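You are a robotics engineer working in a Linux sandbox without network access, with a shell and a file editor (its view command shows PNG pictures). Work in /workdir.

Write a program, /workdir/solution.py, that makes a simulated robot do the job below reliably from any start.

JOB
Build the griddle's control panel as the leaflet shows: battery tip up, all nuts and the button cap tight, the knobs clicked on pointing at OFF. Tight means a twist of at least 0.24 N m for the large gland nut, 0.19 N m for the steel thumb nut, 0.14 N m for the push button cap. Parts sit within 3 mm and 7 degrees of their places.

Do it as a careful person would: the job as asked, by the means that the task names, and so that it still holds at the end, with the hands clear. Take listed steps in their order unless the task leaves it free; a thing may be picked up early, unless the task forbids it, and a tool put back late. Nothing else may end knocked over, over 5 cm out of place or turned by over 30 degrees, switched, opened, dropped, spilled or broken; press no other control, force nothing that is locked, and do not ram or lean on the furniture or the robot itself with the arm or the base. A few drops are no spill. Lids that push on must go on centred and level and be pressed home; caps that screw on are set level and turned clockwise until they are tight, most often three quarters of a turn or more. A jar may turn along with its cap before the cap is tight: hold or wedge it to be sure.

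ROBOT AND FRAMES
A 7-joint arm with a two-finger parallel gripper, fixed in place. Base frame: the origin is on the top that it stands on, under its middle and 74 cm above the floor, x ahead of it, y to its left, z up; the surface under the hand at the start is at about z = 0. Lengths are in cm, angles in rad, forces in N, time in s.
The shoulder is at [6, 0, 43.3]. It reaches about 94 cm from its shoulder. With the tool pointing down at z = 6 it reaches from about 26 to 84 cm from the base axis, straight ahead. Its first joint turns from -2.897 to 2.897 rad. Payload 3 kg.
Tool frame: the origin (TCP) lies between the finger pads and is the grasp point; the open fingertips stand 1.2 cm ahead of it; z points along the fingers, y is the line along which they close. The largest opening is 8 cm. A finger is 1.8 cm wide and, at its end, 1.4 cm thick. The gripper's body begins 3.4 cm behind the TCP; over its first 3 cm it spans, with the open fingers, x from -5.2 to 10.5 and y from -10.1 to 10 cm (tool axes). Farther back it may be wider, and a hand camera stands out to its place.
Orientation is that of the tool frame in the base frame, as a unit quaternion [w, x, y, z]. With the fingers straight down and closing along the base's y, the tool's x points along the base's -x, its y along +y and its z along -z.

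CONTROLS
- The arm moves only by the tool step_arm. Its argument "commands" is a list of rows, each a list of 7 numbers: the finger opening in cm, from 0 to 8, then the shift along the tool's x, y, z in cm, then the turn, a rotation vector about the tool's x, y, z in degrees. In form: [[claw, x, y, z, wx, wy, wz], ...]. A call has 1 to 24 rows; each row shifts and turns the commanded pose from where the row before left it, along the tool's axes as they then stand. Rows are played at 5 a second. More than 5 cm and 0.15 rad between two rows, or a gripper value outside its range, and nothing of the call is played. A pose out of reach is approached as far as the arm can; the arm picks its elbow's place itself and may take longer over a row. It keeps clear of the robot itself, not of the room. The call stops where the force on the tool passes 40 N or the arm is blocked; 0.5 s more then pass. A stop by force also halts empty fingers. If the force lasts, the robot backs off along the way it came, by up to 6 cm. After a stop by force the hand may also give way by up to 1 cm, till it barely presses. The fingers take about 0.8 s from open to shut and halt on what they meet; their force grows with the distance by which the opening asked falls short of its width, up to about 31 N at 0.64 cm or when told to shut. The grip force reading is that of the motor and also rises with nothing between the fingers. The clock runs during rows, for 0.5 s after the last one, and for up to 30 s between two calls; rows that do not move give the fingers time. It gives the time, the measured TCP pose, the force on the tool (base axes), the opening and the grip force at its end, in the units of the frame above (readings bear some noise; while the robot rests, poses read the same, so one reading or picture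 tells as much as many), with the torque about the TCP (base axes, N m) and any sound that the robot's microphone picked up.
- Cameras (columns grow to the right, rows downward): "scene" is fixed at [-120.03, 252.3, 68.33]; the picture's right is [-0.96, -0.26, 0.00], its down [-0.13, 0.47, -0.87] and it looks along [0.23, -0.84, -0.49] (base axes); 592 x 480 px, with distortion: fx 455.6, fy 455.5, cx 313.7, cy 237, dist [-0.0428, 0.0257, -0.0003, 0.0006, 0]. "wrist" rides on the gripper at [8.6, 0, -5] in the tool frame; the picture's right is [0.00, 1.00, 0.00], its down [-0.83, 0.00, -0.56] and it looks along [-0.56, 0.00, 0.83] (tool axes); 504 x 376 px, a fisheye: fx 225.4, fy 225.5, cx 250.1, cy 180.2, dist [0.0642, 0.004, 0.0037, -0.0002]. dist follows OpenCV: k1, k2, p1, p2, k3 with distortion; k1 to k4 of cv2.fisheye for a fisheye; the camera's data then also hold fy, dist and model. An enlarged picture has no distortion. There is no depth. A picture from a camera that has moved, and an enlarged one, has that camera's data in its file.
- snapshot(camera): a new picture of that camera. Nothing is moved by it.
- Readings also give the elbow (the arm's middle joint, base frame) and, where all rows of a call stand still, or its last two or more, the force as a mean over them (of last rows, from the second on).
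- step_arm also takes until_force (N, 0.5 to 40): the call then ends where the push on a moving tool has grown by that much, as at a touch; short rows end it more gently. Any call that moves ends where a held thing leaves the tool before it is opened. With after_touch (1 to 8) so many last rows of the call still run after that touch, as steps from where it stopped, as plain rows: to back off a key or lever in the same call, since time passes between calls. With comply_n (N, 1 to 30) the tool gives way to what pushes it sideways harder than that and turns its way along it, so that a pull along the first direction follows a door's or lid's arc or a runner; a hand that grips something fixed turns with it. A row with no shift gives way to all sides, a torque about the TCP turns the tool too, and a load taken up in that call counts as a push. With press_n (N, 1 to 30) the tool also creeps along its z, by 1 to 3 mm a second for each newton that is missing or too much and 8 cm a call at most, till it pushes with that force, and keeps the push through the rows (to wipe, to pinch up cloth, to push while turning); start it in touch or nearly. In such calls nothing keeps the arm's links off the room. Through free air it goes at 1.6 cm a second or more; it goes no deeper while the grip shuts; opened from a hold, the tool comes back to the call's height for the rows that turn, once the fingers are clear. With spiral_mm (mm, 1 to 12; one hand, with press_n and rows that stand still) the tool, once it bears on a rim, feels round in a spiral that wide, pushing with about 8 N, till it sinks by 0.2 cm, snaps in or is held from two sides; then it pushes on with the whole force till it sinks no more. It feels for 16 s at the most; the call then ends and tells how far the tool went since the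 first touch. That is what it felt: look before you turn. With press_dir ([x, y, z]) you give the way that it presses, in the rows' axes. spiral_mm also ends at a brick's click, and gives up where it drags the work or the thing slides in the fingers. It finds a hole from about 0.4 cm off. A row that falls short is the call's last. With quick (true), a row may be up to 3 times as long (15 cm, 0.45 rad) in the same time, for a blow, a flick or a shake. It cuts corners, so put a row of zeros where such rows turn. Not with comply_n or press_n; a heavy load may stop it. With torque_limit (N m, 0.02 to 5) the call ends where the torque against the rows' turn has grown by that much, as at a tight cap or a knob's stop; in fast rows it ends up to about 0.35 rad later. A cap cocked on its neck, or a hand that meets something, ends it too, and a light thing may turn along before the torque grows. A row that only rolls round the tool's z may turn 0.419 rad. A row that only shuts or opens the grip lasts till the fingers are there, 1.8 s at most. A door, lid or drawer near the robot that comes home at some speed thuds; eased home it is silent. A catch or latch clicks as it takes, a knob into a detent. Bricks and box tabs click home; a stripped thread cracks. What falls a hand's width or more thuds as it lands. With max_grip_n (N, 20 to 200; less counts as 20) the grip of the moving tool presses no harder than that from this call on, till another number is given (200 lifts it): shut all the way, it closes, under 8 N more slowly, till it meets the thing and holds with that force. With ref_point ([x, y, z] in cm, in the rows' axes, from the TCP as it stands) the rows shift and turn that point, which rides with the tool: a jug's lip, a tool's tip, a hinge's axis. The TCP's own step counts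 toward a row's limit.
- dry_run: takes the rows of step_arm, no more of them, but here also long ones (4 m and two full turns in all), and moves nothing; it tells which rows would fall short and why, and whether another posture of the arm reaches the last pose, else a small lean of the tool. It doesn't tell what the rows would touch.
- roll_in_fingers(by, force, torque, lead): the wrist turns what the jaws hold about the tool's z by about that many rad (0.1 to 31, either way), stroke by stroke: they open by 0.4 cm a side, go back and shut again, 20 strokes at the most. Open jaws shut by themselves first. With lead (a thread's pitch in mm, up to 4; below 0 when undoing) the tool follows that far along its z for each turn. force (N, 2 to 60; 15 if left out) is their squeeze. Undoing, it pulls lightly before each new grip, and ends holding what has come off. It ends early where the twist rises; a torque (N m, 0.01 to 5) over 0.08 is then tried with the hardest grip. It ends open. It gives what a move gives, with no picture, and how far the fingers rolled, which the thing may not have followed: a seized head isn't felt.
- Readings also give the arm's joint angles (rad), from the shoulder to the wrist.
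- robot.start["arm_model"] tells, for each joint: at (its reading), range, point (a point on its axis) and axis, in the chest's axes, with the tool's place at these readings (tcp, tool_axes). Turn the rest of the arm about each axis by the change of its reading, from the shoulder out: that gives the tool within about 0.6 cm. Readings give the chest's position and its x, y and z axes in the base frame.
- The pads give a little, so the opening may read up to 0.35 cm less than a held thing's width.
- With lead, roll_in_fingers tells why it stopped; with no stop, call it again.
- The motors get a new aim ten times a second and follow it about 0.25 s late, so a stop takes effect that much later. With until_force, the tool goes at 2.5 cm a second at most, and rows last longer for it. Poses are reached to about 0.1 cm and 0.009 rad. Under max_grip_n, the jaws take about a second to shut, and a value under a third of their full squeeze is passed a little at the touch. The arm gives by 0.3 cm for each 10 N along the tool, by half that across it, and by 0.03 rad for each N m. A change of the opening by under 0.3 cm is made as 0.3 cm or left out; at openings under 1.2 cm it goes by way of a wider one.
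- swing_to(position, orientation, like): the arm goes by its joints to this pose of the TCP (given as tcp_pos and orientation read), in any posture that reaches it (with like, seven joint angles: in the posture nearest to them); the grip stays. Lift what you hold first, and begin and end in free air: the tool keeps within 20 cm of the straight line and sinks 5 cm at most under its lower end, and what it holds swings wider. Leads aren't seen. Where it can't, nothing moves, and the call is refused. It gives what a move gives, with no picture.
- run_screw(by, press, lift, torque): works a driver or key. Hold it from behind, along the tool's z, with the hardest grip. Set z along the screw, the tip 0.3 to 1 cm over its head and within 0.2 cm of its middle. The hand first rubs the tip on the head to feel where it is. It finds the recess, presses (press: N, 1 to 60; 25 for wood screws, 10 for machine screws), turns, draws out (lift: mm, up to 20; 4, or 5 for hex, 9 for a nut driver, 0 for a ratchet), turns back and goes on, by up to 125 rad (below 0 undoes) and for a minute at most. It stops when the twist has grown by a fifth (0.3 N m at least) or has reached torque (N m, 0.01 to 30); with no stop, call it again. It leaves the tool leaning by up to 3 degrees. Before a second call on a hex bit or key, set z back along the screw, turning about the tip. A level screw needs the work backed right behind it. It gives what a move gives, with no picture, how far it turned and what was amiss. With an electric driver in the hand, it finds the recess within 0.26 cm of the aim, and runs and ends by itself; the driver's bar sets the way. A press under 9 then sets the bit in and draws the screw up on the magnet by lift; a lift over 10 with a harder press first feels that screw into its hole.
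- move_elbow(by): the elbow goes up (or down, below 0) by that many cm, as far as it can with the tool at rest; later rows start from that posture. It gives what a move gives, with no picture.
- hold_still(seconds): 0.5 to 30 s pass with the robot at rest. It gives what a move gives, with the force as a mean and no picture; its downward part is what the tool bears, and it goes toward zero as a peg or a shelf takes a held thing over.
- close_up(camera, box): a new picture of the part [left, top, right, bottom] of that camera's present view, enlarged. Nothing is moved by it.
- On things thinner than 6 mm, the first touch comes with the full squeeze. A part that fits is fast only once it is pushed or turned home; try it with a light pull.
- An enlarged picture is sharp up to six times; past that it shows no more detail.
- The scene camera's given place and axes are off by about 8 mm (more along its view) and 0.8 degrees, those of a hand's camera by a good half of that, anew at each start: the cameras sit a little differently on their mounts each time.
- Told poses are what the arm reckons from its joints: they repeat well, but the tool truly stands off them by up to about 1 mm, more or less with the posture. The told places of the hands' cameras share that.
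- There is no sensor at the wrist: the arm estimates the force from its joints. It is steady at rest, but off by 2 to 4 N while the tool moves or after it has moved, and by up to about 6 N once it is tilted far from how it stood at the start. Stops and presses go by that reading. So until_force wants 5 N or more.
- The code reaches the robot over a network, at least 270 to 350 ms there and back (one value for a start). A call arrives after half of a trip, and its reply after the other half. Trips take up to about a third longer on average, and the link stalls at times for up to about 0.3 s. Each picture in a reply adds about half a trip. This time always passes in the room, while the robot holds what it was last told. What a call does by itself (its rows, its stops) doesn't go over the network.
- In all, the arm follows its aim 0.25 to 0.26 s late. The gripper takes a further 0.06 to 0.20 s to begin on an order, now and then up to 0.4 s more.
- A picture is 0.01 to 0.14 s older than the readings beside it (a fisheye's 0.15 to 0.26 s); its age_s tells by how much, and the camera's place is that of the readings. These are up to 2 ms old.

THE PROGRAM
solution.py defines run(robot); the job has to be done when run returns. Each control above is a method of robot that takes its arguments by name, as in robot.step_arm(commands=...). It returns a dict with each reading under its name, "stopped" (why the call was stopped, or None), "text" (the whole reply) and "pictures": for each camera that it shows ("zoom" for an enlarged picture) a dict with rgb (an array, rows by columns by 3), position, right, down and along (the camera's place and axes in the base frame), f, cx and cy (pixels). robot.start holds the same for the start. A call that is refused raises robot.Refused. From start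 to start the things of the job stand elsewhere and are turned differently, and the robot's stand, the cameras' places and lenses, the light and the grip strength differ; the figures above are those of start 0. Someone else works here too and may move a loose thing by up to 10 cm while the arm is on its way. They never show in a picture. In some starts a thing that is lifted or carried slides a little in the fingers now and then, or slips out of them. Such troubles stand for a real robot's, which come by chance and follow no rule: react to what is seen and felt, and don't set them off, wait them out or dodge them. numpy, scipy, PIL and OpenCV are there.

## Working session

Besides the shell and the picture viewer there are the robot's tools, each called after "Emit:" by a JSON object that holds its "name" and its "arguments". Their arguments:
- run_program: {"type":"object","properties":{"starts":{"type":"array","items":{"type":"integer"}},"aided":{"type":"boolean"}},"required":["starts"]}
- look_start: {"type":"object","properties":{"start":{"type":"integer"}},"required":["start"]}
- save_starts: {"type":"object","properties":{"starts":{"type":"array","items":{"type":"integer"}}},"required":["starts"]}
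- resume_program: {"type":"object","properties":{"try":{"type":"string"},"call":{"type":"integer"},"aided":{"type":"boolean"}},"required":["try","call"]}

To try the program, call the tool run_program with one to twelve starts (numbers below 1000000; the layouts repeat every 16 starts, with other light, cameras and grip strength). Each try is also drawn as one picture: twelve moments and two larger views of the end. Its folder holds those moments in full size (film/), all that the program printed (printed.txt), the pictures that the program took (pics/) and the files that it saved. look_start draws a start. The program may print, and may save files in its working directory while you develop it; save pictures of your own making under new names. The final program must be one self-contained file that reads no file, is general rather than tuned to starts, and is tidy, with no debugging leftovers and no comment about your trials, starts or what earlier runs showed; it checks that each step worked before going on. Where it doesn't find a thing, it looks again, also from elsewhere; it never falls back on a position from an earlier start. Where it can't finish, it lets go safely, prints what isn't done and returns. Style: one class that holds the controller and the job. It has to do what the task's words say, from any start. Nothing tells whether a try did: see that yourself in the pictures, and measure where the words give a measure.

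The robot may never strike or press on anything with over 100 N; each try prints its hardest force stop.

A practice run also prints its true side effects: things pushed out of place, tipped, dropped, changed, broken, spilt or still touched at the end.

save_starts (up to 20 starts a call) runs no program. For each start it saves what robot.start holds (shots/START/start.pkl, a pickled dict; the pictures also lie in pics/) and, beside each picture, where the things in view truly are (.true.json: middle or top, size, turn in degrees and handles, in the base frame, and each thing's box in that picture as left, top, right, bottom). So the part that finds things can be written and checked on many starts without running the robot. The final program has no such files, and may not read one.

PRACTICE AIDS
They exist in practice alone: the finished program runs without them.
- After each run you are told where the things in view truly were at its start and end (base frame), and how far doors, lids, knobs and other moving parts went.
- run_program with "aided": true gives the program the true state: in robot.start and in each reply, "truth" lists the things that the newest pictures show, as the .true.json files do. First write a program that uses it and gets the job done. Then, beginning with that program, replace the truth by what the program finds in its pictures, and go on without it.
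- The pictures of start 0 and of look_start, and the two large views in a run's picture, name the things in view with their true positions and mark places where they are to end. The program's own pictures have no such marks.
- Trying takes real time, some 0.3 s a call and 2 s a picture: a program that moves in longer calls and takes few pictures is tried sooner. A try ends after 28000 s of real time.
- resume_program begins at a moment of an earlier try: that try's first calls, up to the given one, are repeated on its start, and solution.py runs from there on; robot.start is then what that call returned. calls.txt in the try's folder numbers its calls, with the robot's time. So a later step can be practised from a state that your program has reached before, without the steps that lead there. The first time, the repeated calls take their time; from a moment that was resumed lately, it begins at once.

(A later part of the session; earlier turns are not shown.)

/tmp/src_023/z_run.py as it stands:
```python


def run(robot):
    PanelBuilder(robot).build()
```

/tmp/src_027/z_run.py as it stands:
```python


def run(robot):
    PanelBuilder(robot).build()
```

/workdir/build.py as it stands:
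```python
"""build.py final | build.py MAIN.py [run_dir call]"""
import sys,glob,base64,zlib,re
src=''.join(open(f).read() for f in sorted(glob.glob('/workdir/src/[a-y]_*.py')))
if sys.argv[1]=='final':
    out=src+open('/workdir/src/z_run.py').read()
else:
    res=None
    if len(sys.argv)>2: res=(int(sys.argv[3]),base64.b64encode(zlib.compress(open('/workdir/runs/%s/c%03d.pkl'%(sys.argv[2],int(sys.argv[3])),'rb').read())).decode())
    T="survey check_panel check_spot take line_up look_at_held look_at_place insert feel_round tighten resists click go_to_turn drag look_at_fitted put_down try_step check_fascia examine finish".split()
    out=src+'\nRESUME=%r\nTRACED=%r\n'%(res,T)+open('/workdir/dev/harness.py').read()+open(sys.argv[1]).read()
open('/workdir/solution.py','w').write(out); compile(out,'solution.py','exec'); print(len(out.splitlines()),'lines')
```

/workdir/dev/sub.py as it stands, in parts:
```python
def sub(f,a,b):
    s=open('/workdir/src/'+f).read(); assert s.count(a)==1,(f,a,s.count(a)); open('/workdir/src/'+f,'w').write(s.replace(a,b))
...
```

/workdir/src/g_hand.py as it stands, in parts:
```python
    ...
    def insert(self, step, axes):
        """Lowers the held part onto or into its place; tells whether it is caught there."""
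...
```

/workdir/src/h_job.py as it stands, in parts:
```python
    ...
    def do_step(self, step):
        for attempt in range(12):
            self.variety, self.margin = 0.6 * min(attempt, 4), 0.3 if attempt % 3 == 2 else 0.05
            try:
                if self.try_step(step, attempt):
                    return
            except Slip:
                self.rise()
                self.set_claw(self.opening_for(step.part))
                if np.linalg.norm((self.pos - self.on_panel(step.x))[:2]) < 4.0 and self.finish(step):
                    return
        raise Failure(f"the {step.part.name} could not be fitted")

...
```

```bash
cd /workdir; for f in dev/full.py dev/harness.py dev/recover.py dev/drop.py dev/gr.py dev/st.py dev/sub.py dev/lg.sh; do echo "#### $f"; cat $f; done
```

```text
#### dev/full.py

def main(a):
    if RESUME:
        a.prepare = lambda: None
        global STEPS
        todo, a.do_step = a.do_step, lambda step: a.done.remove(step) if step in a.done else todo(step)
    a.build()
#### dev/harness.py

import pickle, base64, time as _time, zlib
np.set_printoptions(precision=2, suppress=True, linewidth=220)
PARTS = {p.name: p for p in (*TRAY_PARTS[0], *TRAY_PARTS[1], FASCIA_PART)}
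SHAPE_NAMES = {id(v): k for k, v in list(globals().items()) if isinstance(v, Shape)}

class NoRobot:
    n = 0
    def log(s, *a): print(*a)

class Spy:
    def __init__(s, robot, n=0):
        s.r, s.start, s.Refused, s.n = robot, robot.start, robot.Refused, n
        s.f = open('log.txt', 'w'); s.truth = []; s.pics = []; s.t = 0
    def log(s, *a): print(*a, file=s.f, flush=True)
    def __getattr__(s, name):
        def call(**k):
            d = ' '.join('%s=%s' % (a[:5], b if not isinstance(b, float) else round(b, 2)) for a, b in k.items() if a not in ('commands', 'press_dir', 'like', 'orientation', 'camera', 'position', 'box'))
            if 'commands' in k:
                c = np.array(k['commands']); m = c[:, 1:].sum(0); d += ' %dr c%.1f [%.2f %.2f %.2f %.0fd]' % (len(c), c[-1, 0], *m[:3], m[5])
            try: o = getattr(s.r, name)(**k)
            except s.Refused as e:
                s.log('   REFUSED', name, d, str(e)[:120]); raise
            s.n += 1; s.t = o.get('time', s.t); s.last = o
            if name == 'swing_to' and not o['stopped']: s.log('  #%d swing %.1f %.1f %.1f' % (s.n, *o['tcp_pos']), np.round(o['joint angles'], 1).tolist(), o.get('heard') or '')
            elif name not in ('snapshot', 'close_up', 'dry_run'):
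                extra = {a: str(b)[:150] for a, b in o.items() if a not in KNOWN and not a.startswith('joints allow') and not a.startswith('stopped in') and a not in ('mean force', 'stops so far')}
                s.log('  #%d t%.0f %s %s > %.2f %.2f %.2f F %.0f %.0f %.1f Tz %.2f w%.2f' % (s.n, s.t, name[:4], d.strip(), *o['tcp_pos'], *o['contact_force'], o['wrist_torque'][2], o['width']), ('STOP ' + str(o['stopped'])[8:60]) if o['stopped'] else '', extra or '')
            elif name == 'dry_run' and o.get('would fall short'): s.log('  #%d short' % s.n, str(o['would fall short'])[:150])
            if 'truth' in o and o.get('pictures'): s.truth = o['truth']
            return o
        return call
KNOWN = {'stopped', 'text', 'time', 'tcp_pos', 'orientation', 'contact_force', 'wrist_torque', 'width', 'grasp_force', 'joint angles', 'elbow', 'chest position', 'chest axes', 'pictures', 'truth'}

class Dev(PanelBuilder):
    depth = 0
    def log(s, *a): s.robot.log(*a)
    def view_from(s, picture):
        v = super().view_from(picture); v.fields['n'] = s.robot.n
        if s.robot.n and not isinstance(s.robot, NoRobot):
            p = dict(picture); p['rgb'] = cv2.imencode('.png', p['rgb'])[1]
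            pickle.dump(dict(pic=p, pos=s.pos, rot=s.rot, width=s.width, state=s.state(), truth=s.robot.truth), open('v%03d.pkl' % s.robot.n, 'wb'))
        return v
    def state(s):
        d = {k: v for k, v in s.__dict__.items() if k not in ('robot', 'reply', 'lens', 'depth', 'fits', 'dice') and not callable(v)}
        def enc(x):
            if isinstance(x, Loose): return ('L', x.part.name, x.pos, x.rot) if x.part is PARTS[x.part.name] else ('F', x.part.name, x.pos, x.rot, x.part.radius, x.part.height)
            if isinstance(x, Step): return ('S', STEPS.index(x) if x in STEPS else [(t.part.name, t.x) for t in STEPS].index((x.part.name, x.x)))
            if isinstance(x, Part): return ('P', x.name)
            if isinstance(x, Sighting): return ('G', *x)
            if isinstance(x, Solid): return ('W', *x)
            if isinstance(x, list): return [enc(y) for y in x]
            return x
        d = {k: enc(v) for k, v in d.items()}
        d['lens'] = tuple(s.lens._replace(rgb=None, log=None, fields={}))
        return d
    def restore(s, d):
        def dec(x):
            if isinstance(x, tuple) and x and isinstance(x[0], str):
                if x[0] == 'F': return Loose(PARTS[x[1]]._replace(radius=x[4], height=x[5]), *x[2:4])
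                return PARTS[x[1]] if x[0] == 'P' else Loose(PARTS[x[1]], *x[2:]) if x[0] == 'L' else STEPS[x[1]] if x[0] == 'S' else Solid(*x[1:]) if x[0] == 'W' else Sighting(*x[1:])
            if isinstance(x, list): return [dec(y) for y in x]
            return x
        s.slips, s.dice, s.variety, s.panel_top, s.snapped = [], np.random.default_rng(0), 0.0, 8.0, False
        s.margin, s.tumbled, s.joint_error = 0.05, [], np.zeros(7)
        s.__dict__.update({k: dec(v) for k, v in d.items()})
        s.lens = View(*d['lens'])._replace(rgb=np.zeros((376, 504, 3), np.float32))
    def checkpoint(s, tag=''):
        pickle.dump(s.state(), open('c%03d.pkl' % s.robot.n, 'wb')); s.log('CHECKPOINT', s.robot.n, tag)
    def show(s, kind, view, shape, pos, seen):
        name = SHAPE_NAMES.get(id(shape), 'station')
        if not hasattr(s, 'fits'): s.fits = []
        s.fits.append((view.fields.get('n'), name, tuple(shape), seen.pos, seen.rot, seen.score, s.mount_error.copy()))
        s.log('     %s %s v%s s%.2f %.2f %.2f %.2f d %.2f %.2f %.2f' % (kind, name, view.fields.get('n'), seen.score, *seen.pos, *(seen.pos - pos)), 'yaw %.1f tilt %.1f' % (np.degrees(heading(seen.rot[:, 0])), np.degrees(np.arccos(np.clip(seen.rot[2, 2], -1, 1)))))
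    def locate(s, view, shape, pos, rot, *a, **k):
        s.depth += 1; seen = super().locate(view, shape, pos, rot, *a, **k); s.depth -= 1
        if not s.depth: s.show('locate', view, shape, pos, seen)
        return seen
    def fit(s, views, shape, pos, rot, *a, **k):
        seen = super().fit(views, shape, pos, rot, *a, **k)
        if not s.depth: s.show('fit', views[0], shape, pos, seen)
        return seen
    def hunt(s, views, shape, middle, *a, **k):
        s.depth += 1; seen = super().hunt(views, shape, middle, *a, **k); s.depth -= 1
        s.show('hunt', views[0], shape, middle, seen); return seen
    def spot(s, view, part, *a, **k):
        s.depth += 1; found = super().spot(view, part, *a, **k); s.depth -= 1
        for seen in found: s.show('spot', view, part.shape, seen.pos, seen)
        return found
    def lie_of(s, views, part, middle):
        s.depth += 1; seen = super().lie_of(views, part, middle); s.depth -= 1
        s.log('     LIE', part.name, [v.fields['n'] for v in views], middle.round(2).tolist())
        if seen: s.show('lie', views[0], part.shape, middle - seen.rot[:, 2] * part.height / 2, seen)
        return seen
    def calibrate(s):
        s.depth += 1; r = super().calibrate(); s.depth -= 1; s.log('   calibrate', r, s.mount_error.round(3).tolist(), s.joint_error.round(4).tolist()); return r
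    def take_stock(s, *a, **k):
        s.depth += 1; super().take_stock(*a, **k); s.depth -= 1
        s.log('   stock:', '; '.join('%s %s' % (t.part.name, t.pos.round(1)) for t in s.loose))

    def do_step(s, step):
        s.checkpoint('before ' + step.part.name); t = s.robot.t; s.tries = 0
        try: return super().do_step(step)
        finally: s.summary = getattr(s, 'summary', '') + ' %s%s:%.0f' % (step.part.name.split()[-1][:3], '(%d)' % s.tries if s.tries > 1 else '', s.robot.t - t)
    def note(s, reply):
        try: return super().note(reply)
        except Slip:
            s.log('SLIP at', s.pos); print('SLIP', s.robot.n, s.pos); raise

def _traced(name):
    def f(s, *a, **k):
        if name == 'try_step': s.tries += 1
        t0 = _time.process_time(); s.log('>', name, *[(x.part.name, getattr(x, 'x', None) if isinstance(x, Step) else x.pos) if isinstance(x, (Step, Loose)) else x.name if isinstance(x, Part) else '' for x in a])
        r = getattr(PanelBuilder, name)(s, *a, **k)
        s.log('<', name, r if isinstance(r, (bool, np.bool_, float, str, type(None))) else '', 'cpu %.1f' % (_time.process_time() - t0), ('held', s.held.pos, s.held.rot[:, 2]) if s.held else ''); return r
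    return f
for _n in TRACED:
    if hasattr(PanelBuilder, _n): setattr(Dev, _n, _traced(_n))

def run(robot):
    spy = Spy(robot, RESUME[0] if RESUME else 0)
    if RESUME:
        a = Dev.__new__(Dev); a.robot = spy; a.restore(pickle.loads(zlib.decompress(base64.b64decode(RESUME[1]))))
        if 'tcp_pos' in robot.start: a.note(robot.start)
    else: a = Dev(spy)
    try: main(a)
    finally:
        pickle.dump(getattr(a, 'fits', []), open('fits.pkl', 'wb')); print(getattr(a, 'summary', ''), '| calls', spy.n, 'time %.0f' % spy.t, 'cpu %.0f' % _time.process_time())
#### dev/recover.py

def truth_near(a, part, pos):
    key = 'cap' if part is CAP_PART else part.name
    T = [t for t in a.robot.truth if key in t['name'] and 'tray' not in t['name'] and 'camp' not in t['name']]
    T = [t for t in T if all(np.linalg.norm((np.array(t['centre']) - u)[:2]) > 1.2 for u in a.others)]
    t = min(T, key=lambda t: np.linalg.norm(t['centre'] - pos), default=None)
    return t and ('%s t%s' % (t['centre'], t.get('tilt')))

def drop(a, rng, thing, step):
    part = thing.part
    u = rng.uniform(0, 1) if rng.random() < (0.6 if part in SLENDER else 0.9) else -1
    goal = a.on_panel(step.x)
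    if u < 0:
        a.move(a.pos * FLAT + (0.4 + a.held.pos[2] + rng.uniform(2.5, 6)) * UP); v = rot_z(rng.uniform(0, 6.28)) @ (0.6, 0, 0)
    else:
        pos = (thing.pos * (1 - u) + goal * u) * FLAT + (10.0 + a.held.pos[2] + rng.uniform(0, 2.5)) * UP
        v = unit((goal - thing.pos) * FLAT) * rng.uniform(0.5, 3) * min(1, 5 * u, 5 - 5 * u)
        opts = [(0.0, [(pos - 2 * v, tool_down(y, l)), (pos + v, tool_down(y, l))]) for y in np.arange(8) * 0.785 for l in [rng.uniform(-0.2, 0.2)]]
        a.go_to_best([o for o in opts if min(a.air_room(*p) for p in o[1]) > 0.3])
    d = [float(x) for x in v @ a.rot]; a.lose_track(part, a.pos); a.claw = a.opening_for(part)
    a.play([[0.0, *d, 0, 0, 0], [a.claw, *d, 0, 0, 0], [a.claw, *d, 0, 0, 0], [a.claw, 0, 0, 0, 0, 0, 0]])
    a.rise()

def recover(a, step):
    part, story = step.part, []
    for attempt in range(7):
        a.variety, a.margin = 0.6 * min(attempt, 4), 0.3 if attempt % 3 == 2 else 0.05
        try:
            if a.held is None:
                known = [t for t in a.find(part) if all(np.linalg.norm((t.pos - u)[:2]) > 1.2 for u in a.others)]
                if not known: story.append('notfound'); break
                t = known[0]; m = t.pos + t.rot[:, 2] * part.height / 2
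                story.append('t%.0f' % np.degrees(np.arccos(np.clip(t.rot[2, 2], -1, 1))))
                a.log('KNOWN', part.name, m.round(1), story[-1], 'truth', truth_near(a, part, m))
                if not a.take(t, step): story.append('miss'); continue
            if a.held.rot[2, 2] < -0.97 and a.grips(part):
                story.append('OK'); a.tumbled = []; a.put_down(); return story
            story.append('down' if a.put_down() else 'nodown')
        except Slip: story.append('slip'); a.rise()
        except Failure: story.append('lost'); break
    if a.held: a.put_down()
    return story

def main(a):
    rng = np.random.default_rng(int(abs(a.pos[0] * 1000 + a.robot.start['joint angles'][0] * 1e5)) + SEED)
    a.prepare()
    for part in (SPINDLE_PART, KNOB_PART): a.find(part)
    for part in PICK:
        step = [s for s in STEPS if s.part is part][rng.integers(2) * (part not in (BATTERY_PART, CAP_PART))]
        things = [t for t in a.loose if t.part is part and a.stands(t)]
        if not things: continue
        a.others = [t.pos for t in things[1:]]; a.tumbled = []; a.slips = []; a.variety = 0
        try:
            if not a.take(things[0], step): continue
            drop(a, rng, things[0], step)
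        except Slip: a.rise()
        a.checkpoint('dropped ' + part.name); t0 = a.robot.t
        story = recover(a, step); a.log('STORY', part.name, story)
        print(part.name, ' '.join(story), '%.0fs' % (a.robot.t - t0))
SEED = 0
PICK = (SPINDLE_PART, BATTERY_PART, GLAND_PART, BUSH_PART, KNOB_PART, CAP_PART, BEZEL_PART, THUMB_PART)
#### dev/drop.py

def drop(a, rng, thing, step):
    part = thing.part
    u = rng.uniform(0, 1) if rng.random() < (0.55 if part in SLENDER else 0.8) else -1
    goal = a.on_panel(step.x)
    if u < 0:
        a.move(a.pos * FLAT + (0.4 + a.held.pos[2] + rng.uniform(2.5, 9)) * UP); v = np.array([*rng.normal(0, 0.15, 2), 1.0])
    else:
        pos = (thing.pos * (1 - u) + goal * u) * FLAT + (10.0 + a.held.pos[2] + rng.uniform(0, 2.5)) * UP
        v = unit((goal - thing.pos) * FLAT) * rng.uniform(0.5, 3) * min(1, 5 * u, 5 - 5 * u)
        if part is FASCIA_PART:
            rot = rot_z(rng.normal(0, 0.1)) @ a.rot @ turned_by(rng.normal(0, 0.05, 3)); opts = [(0.0, [(pos - 2 * v, rot), (pos + v, rot)])]
        else: opts = [(0.0, [(pos - 2 * v, tool_down(y, l)), (pos + v, tool_down(y, l))]) for y in np.arange(8) * 0.785 for l in [rng.uniform(-0.2, 0.2)]]
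        a.go_to_best([o for o in opts if min(a.air_room(*p) for p in o[1]) > 0.3])
    d = [float(x) for x in v @ a.rot]; a.lose_track(part, a.pos); a.claw = a.opening_for(part)
    a.play([[0.0, *d, 0, 0, 0], [a.claw, *d, 0, 0, 0], [a.claw, *d, 0, 0, 0], [a.claw, 0, 0, 0, 0, 0, 0]])
    a.rise(); return u

def truths(a, part):
    key = 'cap' if part is CAP_PART else part.name
    T = [t for t in a.robot.truth if key in t['name'] and 'tray' not in t['name'] and 'camp' not in t['name']]
    return [t for t in T if all(np.linalg.norm((np.array(t['centre']) - u.pos - u.rot[:, 2] * u.part.height / 2)[:2]) > 1.0 for u in a.loose if u.part.name == part.name)]

def main(a):
    rng = np.random.default_rng(int(abs(a.pos[0] * 1000 + a.robot.start['joint angles'][0] * 1e5)))
    a.prepare()
    for part in (SPINDLE_PART, KNOB_PART, FASCIA_PART): a.find(part)
    notes = []; todo = list(a.loose)
    for step in [s for s in STEPS if s.part is not FASCIA_PART] + [STEPS[7]]:
        part = step.part
        things = [t for t in todo if t.part is part]
        if not things: continue
        thing = things[0]; todo = [t for t in todo if t is not thing]; u = -2
        try:
            for k in range(3 if part is FASCIA_PART else 1):
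                if part is FASCIA_PART: thing = a.find(part)[0]
                if a.take(thing, step): break
            else: continue
            u = drop(a, rng, thing, step)
        except Slip: a.rise(); a.set_claw(a.opening_for(part))
        place = a.slips[-1] * FLAT
        if not a.go_look(place, 36.0): continue
        a.zoom(place, 19.0); far = a.robot.n; T = truths(a, part)
        t = min(T, key=lambda t: np.linalg.norm(t['centre'] - place), default=None)
        if t is None: a.log('GONE', part.name); print('gone', part.name); continue
        middle = np.array(t['centre']) + rng.normal(0, 0.4, 3); close = []; screens = a.screens()
        sides = 8.0 * rot_z(heading(SHOULDER - middle) + np.array([0.0, 1.0, -1.0, 2.0, -2.0, 3.0]))[:, :, 0]
        far_off = 30.0 if part is FASCIA_PART else 17.0
        for aside in (np.zeros(3), *sides[::1 if part is not FASCIA_PART else 2]):
            if len(close) < 3 and (part is FASCIA_PART or not a.is_hidden(middle + 17.0 * UP + aside, middle, screens, 0.8)) and a.go_look(middle, far_off, aside):
                a.zoom(middle, 18.0 if part is FASCIA_PART else 2.0 + 0.5 * max(part.height, 4.0)); close.append(a.robot.n)
        notes.append(dict(part=part.name, place=place, far=far, close=close, middle=middle, truth=t, u=u))
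        print(part.name[-5:], '%.1f' % u, 't%d z%.1f d%.0f' % (t['tilt'], t['centre'][2], np.linalg.norm((t['centre'] - place)[:2])), end='; ')
        lying = 30 < t['tilt'] < 150
        fake = part._replace(radius=max(part.radius, 0.4 * part.height), height=2 * part.radius) if lying else part._replace(waist=0)
        a.loose.append(Loose(fake, np.array(t['centre']) - fake.height / 2 * UP, LEVEL))
        pickle.dump(notes, open('drops.pkl', 'wb'))
#### dev/gr.py
"""gr.py : which fallen parts have a grasp"""
import sys; sys.path.insert(0,'/workdir/dev')
from fall import *
def setup(c,s):
    a=quiet(c['run'],c['close'][0]); part=PARTS[c['part']]; pos,rot=s[:2]
    a.loose=[t for t in a.loose if t.part is PARTS[t.part.name]]
    if part is BUSH_PART and rot[2,2]<0: pos,rot=pos+part.height*rot[:,2],rot@rot_y(np.pi)
    if rot[2,2]>0.985: pos,rot=pos+part.height/2*(rot[:,2]-UP),LEVEL
    thing=Loose(part,pos,rot); a.loose.append(thing); return a,thing,[t for t in STEPS if t.part is part][0]
def one(x):
    c,s=x; a,thing,step=setup(c,s); t0=time.process_time(); res='NONE'
    for g,(ways,width) in enumerate(a.grasps(thing,step)):
        ok=[]
        for cost,poses in sorted(ways,key=lambda w:w[0]):
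            if np.isfinite(a.posture_for(poses)[0]): ok.append((cost,poses)); break
        if ok:
            cost,poses=ok[0]; held=a.in_hand(thing,*poses[-1]); r=a.best_release(held)
            res='g%d c%.1f tilt>%.0f'%(g,cost,np.degrees(np.arccos(np.clip(r[2][2,2],-1,1)))); break
        elif ways: res='UNREACH'
    p=(thing.pos-a.panel.pos)@a.panel.rot
    return c,a.stands(thing),'%s [%.0f %.0f] %s'%(tag(c),p[0],p[1],res),time.process_time()-t0
if __name__=='__main__':
    R=[(c,s) for c,s in pickle.load(open('/tmp/lie.pkl','rb')) if s and judge(c,Sighting(*s))[0]]
    with Pool(2) as p: L=p.map(one,R,1)
    table([x[2] for x in L if not (x[1] and ' g0' in x[2])],3,52); print(len(L),'none',sum('NONE' in x[2] or 'UNR' in x[2] for x in L),'cpu max %.0f'%max(x[3] for x in L))
#### dev/st.py
import sys,pickle,glob
sys.path.insert(0,'/workdir/dev')
_s=''.join(open(f).read() for f in sorted(glob.glob('/workdir/src/[a-y]_*.py')))+'\nRESUME=None\nTRACED=[]\n'+open('/workdir/dev/harness.py').read()
open('/tmp/stsrc.py','w').write(_s); exec(compile(_s,'/tmp/stsrc.py','exec'))
from data import mont
def restore(run,n=None):
    f='/workdir/runs/%s/v%03d.pkl'%(run,n) if n else sorted(glob.glob('/workdir/runs/%s/v*.pkl'%run))[-1]
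    e=pickle.load(open(f,'rb')); a=Dev.__new__(Dev); a.robot=NoRobot(); a.restore(e['state'])
    p=e['pic']; p['rgb']=cv2.imdecode(p['rgb'],1); a.v=a.view_from(p); a.truth=e['truth']
    return a
def overlay(a,v,items,k=1,gamma=0.7):
    im=cv2.resize(np.clip((v.rgb/255)**gamma*255,0,255).astype(np.uint8),None,fx=k,fy=k,interpolation=cv2.INTER_CUBIC)
    for sh,s in items:
        P,_=a.trace(v,sh,s[0],s[1],6/k); ok=a.in_sight(v,P); U=(a.project(v,P)+0.5)*k-0.5
        for u,o in zip(U,ok):
            if np.abs(u).max()<5000: cv2.circle(im,tuple(np.round(u).astype(int).tolist()),1,(0,255,0) if o else (255,0,255),-1)
    return im
#### dev/sub.py
def sub(f,a,b):
    s=open('/workdir/src/'+f).read(); assert s.count(a)==1,(f,a,s.count(a)); open('/workdir/src/'+f,'w').write(s.replace(a,b))
def between(f,a,b,new):
    s=open('/workdir/src/'+f).read(); i=s.index(a); j=s.index(b,i) if b else len(s); open('/workdir/src/'+f,'w').write(s[:i]+new+s[j:])
#### dev/lg.sh
#!/bin/bash
# lg.sh RUN from_pattern to_pattern
awk "/$2/,/${3:-ZZZZ}/" /workdir/runs/$1/log.txt | grep -v "^  #.*swing\|> look_at\|> go_to_turn\|< look_at\|< go_to" | sed -e "s/{'stops so far.*//" -e 's/STOP in \(row [0-9]*\).*{/STOP \1 {/' -e 's/STOP in \(row [0-9]*\): the \(.....\).*/STOP \1 \2/' -e "s/ cpu .*//" -e 's/ tilt 0.0//' -e 's/ step / /' | cut -c1-${4:-140}
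```

```bash
cd /workdir; cat dev/fall.py | head -70; ls runs; diff <(cat /tmp/src_027/g_hand.py) /dev/null | grep -n "def slide_fascia" ; sed -n '/def slide_fascia/,/def [a-r]/p' /tmp/src_027/g_hand.py | head -60
```

```text
"""offline tests on the drop dataset: fall.py lie|sus|false"""
import os; os.environ['OMP_NUM_THREADS']=os.environ['OPENBLAS_NUM_THREADS']='1'
import sys,time; sys.path.insert(0,'/workdir/dev')
from st import *
from multiprocessing import Pool
cv2.setNumThreads(1)
def cases(fascia=False):
    out=[]
    for f in sorted(glob.glob('/workdir/runs/02[89]*/drops.pkl')+glob.glob('/workdir/runs/03*/drops.pkl')):
        for c in pickle.load(open(f,'rb')):
            if (c['part']=='fascia')==fascia: out.append(dict(c,run=f.split('/')[-2]))
    return out
def quiet(run,n):
    a=restore(run,n); a.robot.log=lambda *x:None; return a
def tag(c): return '%s:%d %s t%d z%.1f'%(c['run'][9:],c['close'][0] if c['close'] else c['far'],c['part'].replace(' nut','')[-5:],c['truth']['tilt'],c['truth']['centre'][2])
def judge(c,seen):
    part=PARTS[c['part']]
    if seen is None: return False,'none'
    d=np.linalg.norm(seen.pos+seen.rot[:,2]*part.height/2-c['truth']['centre']); t=np.degrees(np.arccos(np.clip(seen.rot[2,2],-1,1)))
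    dt=abs(t-c['truth']['tilt']); dt=min(dt,abs(180-t-c['truth']['tilt'])) if part is BUSH_PART else dt
    return d<0.4 and dt<12,'d%.1f t%.0f s%.2f'%(d,t,seen.score)
def lie(c):
    if not c['close']: return c,None,0
    A=[quiet(c['run'],n) for n in c['close'][:2]]; t0=time.process_time()
    return c,A[0].lie_of([a.v for a in A],PARTS[c['part']],c['middle']),time.process_time()-t0
def false(c):
    A=[quiet(c['run'],n) for n in c['close'][:2]]; rng=np.random.default_rng(c['far'])
    P=[p for p in PARTS.values() if p.name not in (c['part'],'fascia')]; p=P[rng.integers(len(P))]
    seen=A[0].lie_of([a.v for a in A],p,c['middle']) if A else None
    return c,p.name,seen and tuple(seen)
def sus(c):
    a=quiet(c['run'],c['far']); part=PARTS[c['part']]; t0=time.process_time(); m=np.array(c['truth']['centre'])
    M=[s.pos+part.height/2*UP for s in a.spot(a.v,part,c['place'],20.0) if all(distance_to(a.part_solid(t),s.pos+0.5*UP)>part.radius-0.5 for t in a.loose)]+a.suspects(a.v,part)
    d=[np.linalg.norm(np.cross(unit(m-a.v.pos),u-m)) for u in M]
    rank=[i for i,x in enumerate(d) if x<0.9+0.2*part.height]
    return c,rank[0] if rank else None,len(M),time.process_time()-t0
def table(L,n=3,w=46):
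    for i in range(0,len(L),n): print(' | '.join(x.ljust(w) for x in L[i:i+n]))
def _lie(c):
    c,s,t=lie(c); return c,s and tuple(s),t
if __name__=='__main__':
    with Pool(2) as p:
        if 'lie' in sys.argv:
            R=[(c,s and Sighting(*s),t) for c,s,t in p.map(_lie,cases(),1)]; pickle.dump([(c,s and tuple(s)) for c,s,t in R],open('/tmp/lie.pkl','wb'))
            J=[(c,*judge(c,s)) for c,s,t in R]
            table([tag(c)+' '+x for c,ok,x in J if not ok]); print('ok',sum(j[1] for j in J),'of',len(J),'cpu %.1f'%np.mean([r[2] for r in R]),'low scores',sorted(round(float(r[1].score),2) for r,j in zip(R,J) if j[1])[:12])
        if 'false' in sys.argv:
            R=p.map(false,cases(),1); R=sorted([r for r in R if r[2]],key=lambda r:-r[2][2]); pickle.dump(R,open('/tmp/false.pkl','wb'))
            table(['%s as %s %.2f'%(tag(c),n[:9],s[2]) for c,n,s in R[:12]])
        if 'sus' in sys.argv:
            R=p.map(sus,cases(),1)
            table(['%s f%d rank %s/%d'%(tag(c),c['far'],r,n) for c,r,n,t in R if r!=0]); print('first',sum(r[1]==0 for r in R),'top3',sum(r[1] in (0,1,2) for r in R),'of',len(R),'cpu %.1f'%np.mean([r[3] for r in R]))
002_start1
003_start1
004_start1
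005_start1
006_start1
007_start1
008_start3
009_start0
009_start6
010_start1
010_start6
011_start0
011_start10
011_start11
011_start12
011_start13
011_start2
011_start3
011_start4
011_start5
011_start7
011_start8
011_start9
012_start1
013_start1
014_start1
015_start1
016_start0
016_start1
016_start11
016_start14
016_start5
016_start9
017_start0
017_start1
017_start2
017_start3
017_start4
017_start5
017_start6
017_start7
018_start10
018_start11
018_start12
018_start13
018_start14
018_start15
018_start8
018_start9
019_start1
019_start3
019_start5
019_start9
020_start0
020_start2
020_start6
020_start8
021_start12
021_start2
021_start5
021_start6
022_start16
022_start19
022_start20
022_start23
022_start24
022_start29
023_start35
023_start40
023_start45
024_start40
025_start40
026_start40
027_start33
027_start37
027_start40
027_start43
028_start1
028_start10
028_start13
028_start2
028_start4
028_start7
140:<     def slide_fascia(self, thing):
    def slide_fascia(self, thing):
        """Draws the fascia, with the fingertips in its valve holes, to where the hand has room."""
        solids = self.obstacles(but=thing)
        shifts = grid((1.5, 5.0, 0), 0.25) * (2, 1, 0) @ thing.rot.T
        plate = box_points((-15.15, -2.8, 0.8), (15.15, 2.8, 1.4), 0.7)
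        free = np.min([self.clearance(thing.pos + share * shifts, thing.rot, plate, solids[1:])
                       for share in (0.5, 1.0)], axis=0)
        grasp, width = tool_down(heading(thing.rot[:, 0])), self.opening_for(FASCIA_PART)
        room = np.max([self.hand_room(thing.pos + shifts + x * thing.rot[:, 0] + 1.8 * UP,
                                      grasp @ rot_z(turn), width, solids[1:])
                       for turn, x in product((0.0, np.pi), (-3.0, 0.0, 3.0))], axis=0)
        shift = shifts[np.argmax(np.minimum(room, 1.0) + 3.0 * np.minimum(free, 0.6)
                                 - 0.02 * np.linalg.norm(shifts, axis=1))]
        holes, width, ends = thing.pos + np.mean(VALVES) * thing.rot[:, 0], np.ptp(VALVES) - 1.4, []
        for turn, lean in product((-np.pi / 2, np.pi / 2), (-0.4, 0.4, -0.25, 0.25)):
            rot = grasp @ rot_z(turn) @ rot_y(-lean)
            pos = holes - 0.5 * rot[:, 2] * FLAT + 2.3 * UP
            if self.hand_room(pos + shift, rot, width, solids) > 0.3:
                ends.append((4.0 * (rot[:, 2] @ shift > 0) - 5.0 * abs(lean), pos, rot))
        poses = ends and self.go_to_best(
            [(cost, poses + [(poses[-1][0] + shift, poses[-1][1])])
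             for cost, poses in self.clear_approaches(ends, width, solids)])
        seen = poses and self.look_closely(thing)
        if seen and np.linalg.norm(seen.pos - thing.pos) < 0.6:
            over, pos = (pos + seen.pos - thing.pos for pos, _ in poses[1:3])
            rot, self.claw = seen.rot @ thing.rot.T @ poses[0][1], width
            if self.lower(over, rot, 0.5):
                self.lower(pos - 0.5 * UP, rot, 0.1, 6.0)
                self.move(self.pos + 0.15 * UP)
                self.lower(self.pos + shift, force=12.0)
            self.move(self.pos + 2.0 * UP)
            self.rise()

    def best_release(self, held):
```

```bash
cd /workdir; python - <<'E'
import sys; sys.path.insert(0,'dev')
from sub import *
sub('h_job.py','for attempt in range(12):','for attempt in range(20):')
E
ls -la /tmp/lie.pkl; time python dev/gr.py
```

```text
-rw-r--r-- 1 agent agent 51527 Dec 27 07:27 /tmp/lie.pkl
1:105 indle t80 z1.4 [-2 7] g0 c3.0 tilt>0           | 1:141  bush t53 z8.1 [-7 0] g0 c2.6 tilt>0           | 1:159 gland t90 z2.8 [-1 -2] g1 c10.1 tilt>65       
1:177 gland t150 z1.6 [-8 8] g0 c11.8 tilt>83        | 1:194 ttery t109 z1.9 [-26 19] g0 c8.8 tilt>86       | 1:215 thumb t0 z1.2 [22 -4] g2 c2.7 tilt>0          
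1:237 thumb t49 z1.4 [22 -3] g0 c3.8 tilt>0          | 1:290 bezel t26 z1.5 [22 -1] g0 c2.3 tilt>0          | 1:309 knob t140 z3.4 [4 2] g0 c12.5 tilt>89         
10:68 indle t93 z0.7 [-19 13] g0 c8.7 tilt>89        | 10:87 indle t104 z1.7 [-39 13] g0 c3.5 tilt>0        | 10:161 gland t90 z2.8 [-12 -4] NONE                 
10:204 thumb t0 z2.0 [-11 1] NONE                    | 10:222 thumb t90 z1.5 [19 -2] g1 c7.1 tilt>34        | 10:312 knob t134 z1.8 [22 6] g0 c6.4 tilt>52        
13:66 indle t81 z1.8 [-21 14] g0 c8.9 tilt>86        | 13:105  bush t0 z2.0 [-3 -1] NONE                    | 13:143 gland t34 z2.8 [-4 0] g1 c3.3 tilt>0         
13:161 gland t50 z6.8 [-14 0] g0 c1.7 tilt>0         | 13:197 thumb t90 z2.3 [-3 -2] NONE                   | 13:218 thumb t180 z1.2 [24 -5] NONE                 
13:240 n cap t33 z4.8 [-4 -0] g1 c3.5 tilt>0         | 13:316 knob t134 z1.8 [23 10] g0 c7.7 tilt>52        | 2:110 indle t93 z0.7 [-15 8] NONE                   
2:154 gland t180 z0.9 [-8 -9] g0 c12.6 tilt>96       | 2:190 ttery t90 z0.7 [-31 12] NONE                   | 2:221 thumb t90 z2.3 [-15 2] g2 c11.5 tilt>90       
2:242 thumb t0 z1.2 [22 5] g1 c2.6 tilt>0            | 2:305 bezel t180 z2.0 [4 -4] g0 c14.5 tilt>110       | 4:90 indle t90 z1.9 [-23 9] g0 c7.7 tilt>76         
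4:132 gland t90 z2.8 [-10 2] g1 c6.1 tilt>24         | 4:191 thumb t90 z2.3 [-6 1] g0 c4.5 tilt>21          | 4:248 bezel t23 z2.3 [4 2] NONE                     
4:305 knob t33 z3.3 [9 2] NONE                       | 7:87 indle t93 z0.7 [-8 9] g2 c9.1 tilt>90           | 7:164 gland t180 z1.3 [-25 -1] g0 c12.6 tilt>96     
7:221 thumb t5 z1.6 [17 -1] g3 c2.2 tilt>0           | 7:258 bezel t180 z2.0 [4 -2] NONE                    | 7:294 knob t134 z1.4 [13 8] NONE                    
79 none 11 cpu max 17
real	1m50.576s
user	3m31.727s
sys	0m0.825s
```

```bash
cd /workdir; python build.py dev/full.py
```

```text
2057 lines
```

Emit:
{"name": "run_program", "arguments": {"starts": [50,53,54,57,60,63]}}

```text
start 50: the program ran to its end; ended at 1308 s after 638 calls; force stops 0; side effects: none; picture: runs/029_start50/film.png
truly, at the start (base frame, cm): gas manifold middle [37.7, 4.9, 4.0], turned -154.0 degrees; black fascia panel middle [50.6, -5.5, 0.7], turned -133.0 degrees; brass valve spindle middle [73.5, 19.8, 4.1], turned -135.0 degrees; white seal bush middle [67.0, 31.6, 1.2], turned -82.0 degrees; chrome bezel middle [22.4, -17.3, 1.2], turned 32.0 degrees; brass valve spindle middle [65.1, 11.3, 4.1], turned -135.0 degrees; white seal bush middle [52.5, 24.0, 1.2], turned -19.0 degrees; chrome bezel middle [17.1, -26.6, 1.2], turned -11.0 degrees; red igniter battery middle [70.0, 8.2, 2.5], turned 44.0 degrees; large gland nut middle [59.5, 33.3, 1.3], turned -16.0 degrees; steel thumb nut middle [19.6, -10.0, 1.2], turned -134.0 degrees; burner knob middle [28.4, -23.2, 1.8], turned 44.0 degrees; large gland nut middle [54.7, 19.8, 1.3], turned -55.0 degrees; steel thumb nut middle [15.3, -14.5, 1.2], turned -134.0 degrees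; burner knob middle [25.6, -31.7, 1.8], turned -55.0 degrees; push button cap middle [11.7, -22.7, 1.6], turned 49.0 degrees
truly, at the end (base frame, cm): gas manifold middle [37.7, 4.8, 4.0], turned -154.0 degrees; black fascia panel middle [37.7, 4.9, 6.0], turned -154.0 degrees; chrome bezel middle [37.6, 5.0, 6.8], turned 103.0 degrees; chrome bezel middle [31.2, 1.9, 6.8], turned 75.0 degrees; steel thumb nut middle [49.8, 10.8, 7.4], turned 22.0 degrees; burner knob middle [37.6, 5.0, 9.3], turned -153.0 degrees; steel thumb nut middle [25.4, -0.9, 7.4], turned 75.0 degrees; burner knob middle [31.1, 1.9, 9.3], turned -154.0 degrees; push button cap middle [44.6, 8.4, 8.1], turned 15.0 degrees; control panel leaflet middle [57.9, -21.7, 13.3], turned -135.0 degrees; valve part tray middle [63.2, 21.5, 0.8], turned -135.0 degrees; knob tray middle [21.4, -20.9, 0.7], turned -134.0 degrees
The control panel is built.
 spi:37 spi:41 bus:35 bus:42 nut:96 nut:102 bat:30 fas(2):98 nut:150 nut(2):241 cap:86 bez:38 bez:39 kno:65 kno:51 | calls 620 time 1307 cpu 143

start 53: the program ran to its end; ended at 1306 s after 622 calls; force stops 0; side effects: none; picture: runs/029_start53/film.png
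truly, at the start (base frame, cm): gas manifold middle [32.4, -2.3, 4.0], turned -137.0 degrees; black fascia panel middle [43.3, -12.5, 0.7], turned -132.0 degrees; brass valve spindle middle [67.1, 12.1, 4.1], turned -135.0 degrees; white seal bush middle [58.8, 24.5, 1.2], turned 147.0 degrees; chrome bezel middle [21.2, -23.3, 1.2], turned -112.0 degrees; brass valve spindle middle [58.6, 3.7, 4.1], turned -135.0 degrees; white seal bush middle [54.2, 20.0, 1.2], turned 96.0 degrees; chrome bezel middle [11.7, -29.5, 1.2], turned 143.0 degrees; red igniter battery middle [62.3, 2.5, 2.9], turned 40.0 degrees; large gland nut middle [59.7, 17.6, 1.3], turned 63.0 degrees; steel thumb nut middle [16.5, -19.5, 1.2], turned 0.0 degrees; burner knob middle [22.8, -30.5, 1.8], turned -135.0 degrees; large gland nut middle [48.5, 13.8, 1.3], turned -82.0 degrees; steel thumb nut middle [7.8, -21.5, 1.2], turned -135.0 degrees; burner knob middle [6.2, -33.0, 1.8], turned 63.0 degrees; push button cap middle [5.4, -25.3, 1.6], turned 42.0 degrees
truly, at the end (base frame, cm): gas manifold middle [32.4, -2.3, 4.0], turned -136.0 degrees; black fascia panel middle [32.2, -2.1, 6.0], turned -136.0 degrees; chrome bezel middle [32.3, -2.1, 6.9], turned -53.0 degrees; chrome bezel middle [27.1, -7.1, 6.9], turned -144.0 degrees; steel thumb nut middle [42.0, 7.2, 7.4], turned -56.0 degrees; burner knob middle [32.3, -2.1, 9.3], turned -135.0 degrees; steel thumb nut middle [22.5, -11.5, 7.4], turned -44.0 degrees; burner knob middle [27.1, -7.1, 9.3], turned -135.0 degrees; push button cap middle [37.9, 3.3, 8.1], turned 85.0 degrees; control panel leaflet middle [52.7, -26.3, 13.3], turned -136.0 degrees; valve part tray middle [56.8, 13.9, 0.8], turned -135.0 degrees;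 knob tray middle [13.8, -27.9, 0.7], turned -135.0 degrees
The control panel is built.
 spi:54 spi:35 bus:40 bus:40 nut:102 nut:134 bat:37 fas(2):106 nut:136 nut:189 cap:88 bez:36 bez:39 kno(2):92 kno:38 | calls 610 time 1306 cpu 138

start 54: the program ran to its end; ended at 1115 s after 518 calls; force stops 2, the hardest at 40 N; side effects: none; picture: runs/029_start54/film.png
truly, at the start (base frame, cm): gas manifold middle [40.5, -23.7, 4.0], turned 179.0 degrees; black fascia panel middle [40.1, -39.2, 0.7], turned 174.0 degrees; brass valve spindle middle [76.0, -38.0, 4.1], turned 180.0 degrees; white seal bush middle [78.7, -15.1, 0.8], turned -17.0 degrees; brass valve spindle middle [64.0, -38.0, 4.1], turned 180.0 degrees; white seal bush middle [58.0, -37.3, 0.8], turned 2.0 degrees; red igniter battery middle [70.9, -41.3, 2.9], turned -2.0 degrees; large gland nut middle [77.5, -32.1, 1.3], turned -15.0 degrees; large gland nut middle [65.9, -27.2, 1.3], turned 39.0 degrees
truly, at the end (base frame, cm): gas manifold middle [40.5, -23.8, 4.0], turned 178.0 degrees; black fascia panel middle [40.4, -23.6, 6.0], turned 178.0 degrees; chrome bezel middle [40.5, -23.5, 6.9], turned -124.0 degrees; chrome bezel middle [33.3, -23.4, 6.9], turned -123.0 degrees; steel thumb nut middle [54.0, -23.9, 7.4], turned 56.0 degrees; burner knob middle [40.5, -23.5, 9.3], turned 178.0 degrees; steel thumb nut middle [27.0, -23.1, 7.4], turned -170.0 degrees; burner knob middle [33.3, -23.3, 9.3], turned -180.0 degrees; push button cap middle [48.3, -23.7, 8.1], turned 37.0 degrees; control panel leaflet middle [36.6, -55.7, 13.3], turned -179.0 degrees; valve part tray middle [70.3, -29.4, 0.8], turned 179.0 degrees; camp grill firebox middle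 [40.8, -20.5, -11.4], turned 180.0 degrees; knob tray middle [10.1, -28.3, 0.7], turned 174.0 degrees
The control panel is built.
 spi:32 spi:36 bus:33 bus:35 nut:93 nut:99 bat:29 fas(2):99 nut:134 nut:136 cap:84 bez:40 bez:37 kno:43 kno:41 | calls 516 time 1114 cpu 135

start 57: the program ran to its end; ended at 1266 s after 603 calls; force stops 1, the hardest at 40 N; side effects: none; picture: runs/029_start57/film.png
truly, at the start (base frame, cm): gas manifold middle [38.5, 6.0, 4.0], turned -135.0 degrees; black fascia panel middle [49.5, -5.2, 0.7], turned -136.0 degrees; brass valve spindle middle [73.5, 19.8, 4.1], turned -135.0 degrees; white seal bush middle [69.2, 29.0, 1.2], turned -40.0 degrees; chrome bezel middle [20.3, -16.8, 1.2], turned -94.0 degrees; brass valve spindle middle [65.1, 11.3, 4.1], turned -135.0 degrees; white seal bush middle [60.5, 24.7, 1.2], turned -163.0 degrees; red igniter battery middle [69.3, 15.6, 2.9], turned -135.0 degrees; large gland nut middle [56.8, 31.0, 1.3], turned 19.0 degrees; steel thumb nut middle [29.8, -17.0, 1.2], turned -56.0 degrees; burner knob middle [27.5, -25.0, 1.8], turned -117.0 degrees; large gland nut middle [55.2, 17.5, 1.3], turned -154.0 degrees
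truly, at the end (base frame, cm): gas manifold middle [38.5, 6.0, 4.0], turned -135.0 degrees; black fascia panel middle [38.4, 6.1, 6.0], turned -135.0 degrees; chrome bezel middle [38.3, 6.2, 6.8], turned -94.0 degrees; chrome bezel middle [33.3, 1.0, 6.8], turned 62.0 degrees; steel thumb nut middle [47.8, 15.7, 7.4], turned 92.0 degrees; burner knob middle [38.3, 6.1, 9.3], turned -134.0 degrees; steel thumb nut middle [28.8, -3.4, 7.4], turned 16.0 degrees; burner knob middle [33.2, 1.1, 9.3], turned -135.0 degrees; push button cap middle [43.8, 11.7, 8.1], turned 154.0 degrees; control panel leaflet middle [60.3, -18.4, 13.3], turned -137.0 degrees; valve part tray middle [63.3, 21.6, 0.8], turned -135.0 degrees; knob tray middle [20.9, -20.9, 0.7], turned -135.0 degrees
The control panel is built.
 spi:37 spi:38 bus:40 bus:49 nut:108 nut:112 bat:32 fas(2):96 nut:143 nut(2):182 cap:86 bez:37 bez:47 kno:47 kno:53 | calls 583 time 1265 cpu 153

start 60: the program ran to its end; ended at 1405 s after 654 calls; force stops 0; side effects: none; picture: runs/029_start60/film.png
truly, at the start (base frame, cm): gas manifold middle [31.2, -2.3, 4.0], turned -134.0 degrees; black fascia panel middle [43.4, -14.2, 0.7], turned -135.0 degrees; brass valve spindle middle [66.7, 12.8, 4.1], turned -135.0 degrees; white seal bush middle [67.4, 16.6, 1.2], turned 154.0 degrees; brass valve spindle middle [58.2, 4.3, 4.1], turned -135.0 degrees; white seal bush middle [54.9, 8.2, 1.2], turned 177.0 degrees; red igniter battery middle [60.1, 16.6, 2.9], turned -100.0 degrees; large gland nut middle [57.8, 22.3, 1.3], turned -16.0 degrees; burner knob middle [23.7, -25.0, 1.8], turned 160.0 degrees; large gland nut middle [47.5, 17.0, 1.3], turned -135.0 degrees; burner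 knob middle [16.1, -35.3, 1.8], turned -133.0 degrees; valve part tray middle [56.4, 14.5, 0.8], turned -135.0 degrees; small cooking plate middle [52.4, 21.8, -13.6], turned -135.0 degrees; camp grill plate tray middle [51.6, 22.6, -14.4], turned -135.0 degrees
truly, at the end (base frame, cm): gas manifold middle [31.2, -2.3, 4.0], turned -134.0 degrees; black fascia panel middle [31.0, -2.2, 6.0], turned -134.0 degrees; chrome bezel middle [31.0, -2.1, 6.9], turned -87.0 degrees; chrome bezel middle [26.0, -7.4, 6.9], turned -33.0 degrees; steel thumb nut middle [40.4, 7.6, 7.4], turned -26.0 degrees; burner knob middle [31.0, -2.2, 9.3], turned -137.0 degrees; steel thumb nut middle [21.6, -11.9, 7.4], turned -87.0 degrees; burner knob middle [26.0, -7.4, 9.3], turned -133.0 degrees; push button cap middle [36.4, 3.5, 8.1], turned -26.0 degrees; control panel leaflet middle [53.8, -25.5, 13.3], turned -137.0 degrees; valve part tray middle [56.3, 14.6, 0.8], turned -135.0 degrees; knob tray middle [13.1, -26.4, 0.7], turned -133.0 degrees
The control panel is built.
 spi:39 spi:35 bus:44 bus:39 nut:140 nut:118 bat:35 fas(3):156 nut:139 nut:209 cap:123 bez:37 bez:40 kno:55 kno:54 | calls 639 time 1404 cpu 159

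start 63: the program ran to its end; ended at 1296 s after 605 calls; force stops 0; side effects: none; picture: runs/029_start63/film.png
truly, at the start (base frame, cm): gas manifold middle [32.3, -3.2, 4.0], turned -139.0 degrees; black fascia panel middle [41.1, -12.8, 0.7], turned -135.0 degrees; brass valve spindle middle [66.7, 12.3, 4.1], turned -134.0 degrees; white seal bush middle [64.9, 6.2, 1.2], turned 42.0 degrees; brass valve spindle middle [58.3, 3.7, 4.1], turned -134.0 degrees; white seal bush middle [55.2, 15.1, 1.2], turned 149.0 degrees; red igniter battery middle [60.8, 6.0, 2.9], turned 81.0 degrees; large gland nut middle [48.2, 22.0, 1.3], turned -69.0 degrees; burner knob middle [22.8, -30.5, 1.8], turned -135.0 degrees; large gland nut middle [44.5, 14.5, 1.3], turned 164.0 degrees; valve part tray middle [56.4, 13.9, 0.8], turned -134.0 degrees
truly, at the end (base frame, cm): gas manifold middle [32.3, -3.2, 4.0], turned -139.0 degrees; black fascia panel middle [32.2, -3.1, 6.0], turned -139.0 degrees; chrome bezel middle [32.2, -3.0, 6.9], turned -82.0 degrees; chrome bezel middle [26.7, -7.7, 6.9], turned 25.0 degrees; steel thumb nut middle [42.4, 5.8, 7.4], turned 140.0 degrees; burner knob middle [32.2, -3.0, 9.3], turned -140.0 degrees; steel thumb nut middle [21.9, -11.8, 7.4], turned -48.0 degrees; burner knob middle [26.7, -7.7, 9.3], turned -140.0 degrees; push button cap middle [38.1, 2.1, 8.1], turned 65.0 degrees; control panel leaflet middle [49.6, -29.6, 13.3], turned -133.0 degrees; valve part tray middle [56.4, 13.9, 0.8], turned -134.0 degrees; camp grill firebox middle [29.2, 0.2, -11.4], turned -135.0 degrees; knob tray middle [13.8, -27.9, 0.7], turned -135.0 degrees
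The control panel is built.
 spi:34 spi:35 bus:39 bus:38 nut:95 nut:133 bat:32 fas(2):111 nut(2):185 nut:187 cap:93 bez:36 bez:37 kno:52 kno:50 | calls 592 time 1296 cpu 147
```

```bash
cd /workdir; cat dev/why.py | head -30; python dev/why.py 029_start50 029_start53 029_start54 029_start57 029_start60 029_start63 2>&1 | cut -c1-200 | head -80
```

```text
"""why.py RUN... : the tail of each failed try_step"""
import sys,glob,re
for f in sum([sorted(glob.glob('/workdir/runs/%s*/log.txt'%r)) for r in sys.argv[1:]],[]):
    L=open(f).read().split('\n'); start=0
    for i,l in enumerate(L):
        if l.startswith('> try_step'):
            if start and not L[start].endswith('ok'): pass
            start=i
        if l.startswith('< try_step False') or l.startswith('SLIP'):
            B=[x for x in L[start:i+1] if not re.search('swing [-0-9]|REFUSED|stock:|TRAY|LEAFLET|> check|< check|spot |> look|< look',x)]
            tag='slide' if any('> drag' in x and 'fascia' in x for x in B) else ''
            print('==',f.split('/')[-2],L[start][11:],tag)
            if not tag: print('\n'.join(re.sub(r" cpu.*| tilt 0.0|\{'stops.*",'',x)[:140] for x in B[1:-1] if not x.startswith('> take'))[-520:])
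== 029_start50 ('fascia', 0.0)  slide
== 029_start50 ('thumb nut', 13.5)  
il=7.0 15r c0.0 [-5.10 0.02 5.38 0d] > 43.08 30.78 4.70 F -1 -1 1.7 Tz 0.11 w2.17  
  #376 t824 step until=6.0 23r c0.0 [-1.55 0.07 1.62 -0d] > 43.15 30.81 2.69 F 2 -0 2.7 Tz 0.15 w2.17 STOP in row 23: the force on the tool 
  #377 t826 step 1r c0.0 [0.10 -0.00 -0.11 0d] > 43.15 30.77 2.77 F 1 -0 1.3 Tz 0.07 w2.17  
  #378 t827 step 1r c3.3 [0.00 0.00 0.00 0d] > 43.15 30.81 2.84 F 1 -1 1.1 Tz 0.00 w3.38  
  #379 t829 step 5r c3.3 [6.41 0.07 -6.79 -0d] > 43.08 30.85 12.18 F -0 -3 2.0 Tz -0.29 w3.38  
< put_down True
== 029_start53 ('fascia', 0.0)  slide
== 029_start53 ('knob', 0.0)  
 -0.11 yaw -0.0
     locate KNOB v561 s0.49 32.18 -2.04 8.24 d -0.02 -0.04 -0.00 yaw -132.0
  #562 t1217 step until=7.0 4r c4.6 [-0.01 -0.04 1.97 -0d] > 32.27 -2.02 11.76 F -0 1 0.7 Tz 0.05 w4.60  
  #563 t1219 step until=7.0 6r c4.6 [-0.03 -0.04 1.78 -0d] > 32.19 -1.99 9.96 F -1 1 0.4 Tz -0.15 w4.60  
  #564 t1221 step 1r c0.0 [0.00 0.00 0.00 0d] > 32.23 -2.01 9.98 F 2 4 1.2 Tz -0.14 w3.47  
  #565 t1222 step 3r c0.0 [-0.02 0.02 -4.51 0d] > 32.16 -2.01 14.46 F -1 -0 -1.8 Tz -0.21 w3.47  
< take True
< finish False
== 029_start54 ('fascia', 0.0)  slide
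== 029_start57 ('fascia', 0.0)  slide
== 029_start57 ('thumb nut', 13.5)  
20.68 12.01 F -0 -2 0.4 Tz 0.04 w2.18  
< take True
> line_up ('thumb nut', 13.5)
< line_up None
> put_down
  #384 t846 step until=7.0 16r c0.0 [-5.17 0.06 5.55 -0d] > 43.04 30.86 4.61 F -3 -0 0.8 Tz 0.12 w2.18  
  #385 t852 step until=6.0 23r c0.0 [-1.59 0.02 1.57 -0d] > 43.18 30.94 2.54 F -3 -1 5.2 Tz 0.09 w2.18  
  #386 t853 step 1r c3.3 [0.00 0.00 0.00 0d] > 43.19 30.96 2.54 F -2 -1 0.7 Tz 0.10 w3.35  
  #387 t856 step 6r c3.3 [6.66 0.07 -6.97 0d] > 42.93 30.94 11.97 F -3 -0 -0.3 Tz 0.17 w3.35  
< put_down True
== 029_start60 ('fascia', 0.0)  slide
== 029_start60 ('fascia', 0.0)  slide
== 029_start63 ('fascia', 0.0)  slide
== 029_start63 ('thumb nut', -13.5)  
ntil=7.0 16r c0.0 [-5.22 0.14 5.59 -0d] > 41.76 28.83 4.55 F -0 -0 2.6 Tz 0.11 w2.18  
  #310 t695 step until=6.0 22r c0.0 [-1.40 -0.03 1.68 0d] > 41.65 28.82 2.53 F -0 1 2.8 Tz 0.09 w2.18 STOP in row 22: the force on the tool 
  #311 t696 step 1r c0.0 [0.10 -0.00 -0.11 0d] > 41.54 28.71 2.66 F 0 1 1.8 Tz 0.04 w2.18  
  #312 t698 step 1r c3.3 [0.00 0.00 0.00 0d] > 41.56 28.70 2.66 F 0 1 2.2 Tz 0.03 w3.28  
  #313 t700 step 5r c3.3 [6.38 -0.07 -7.11 -0d] > 41.75 28.78 12.27 F -1 1 3.0 Tz 0.05 w3.28  
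< put_down True
```

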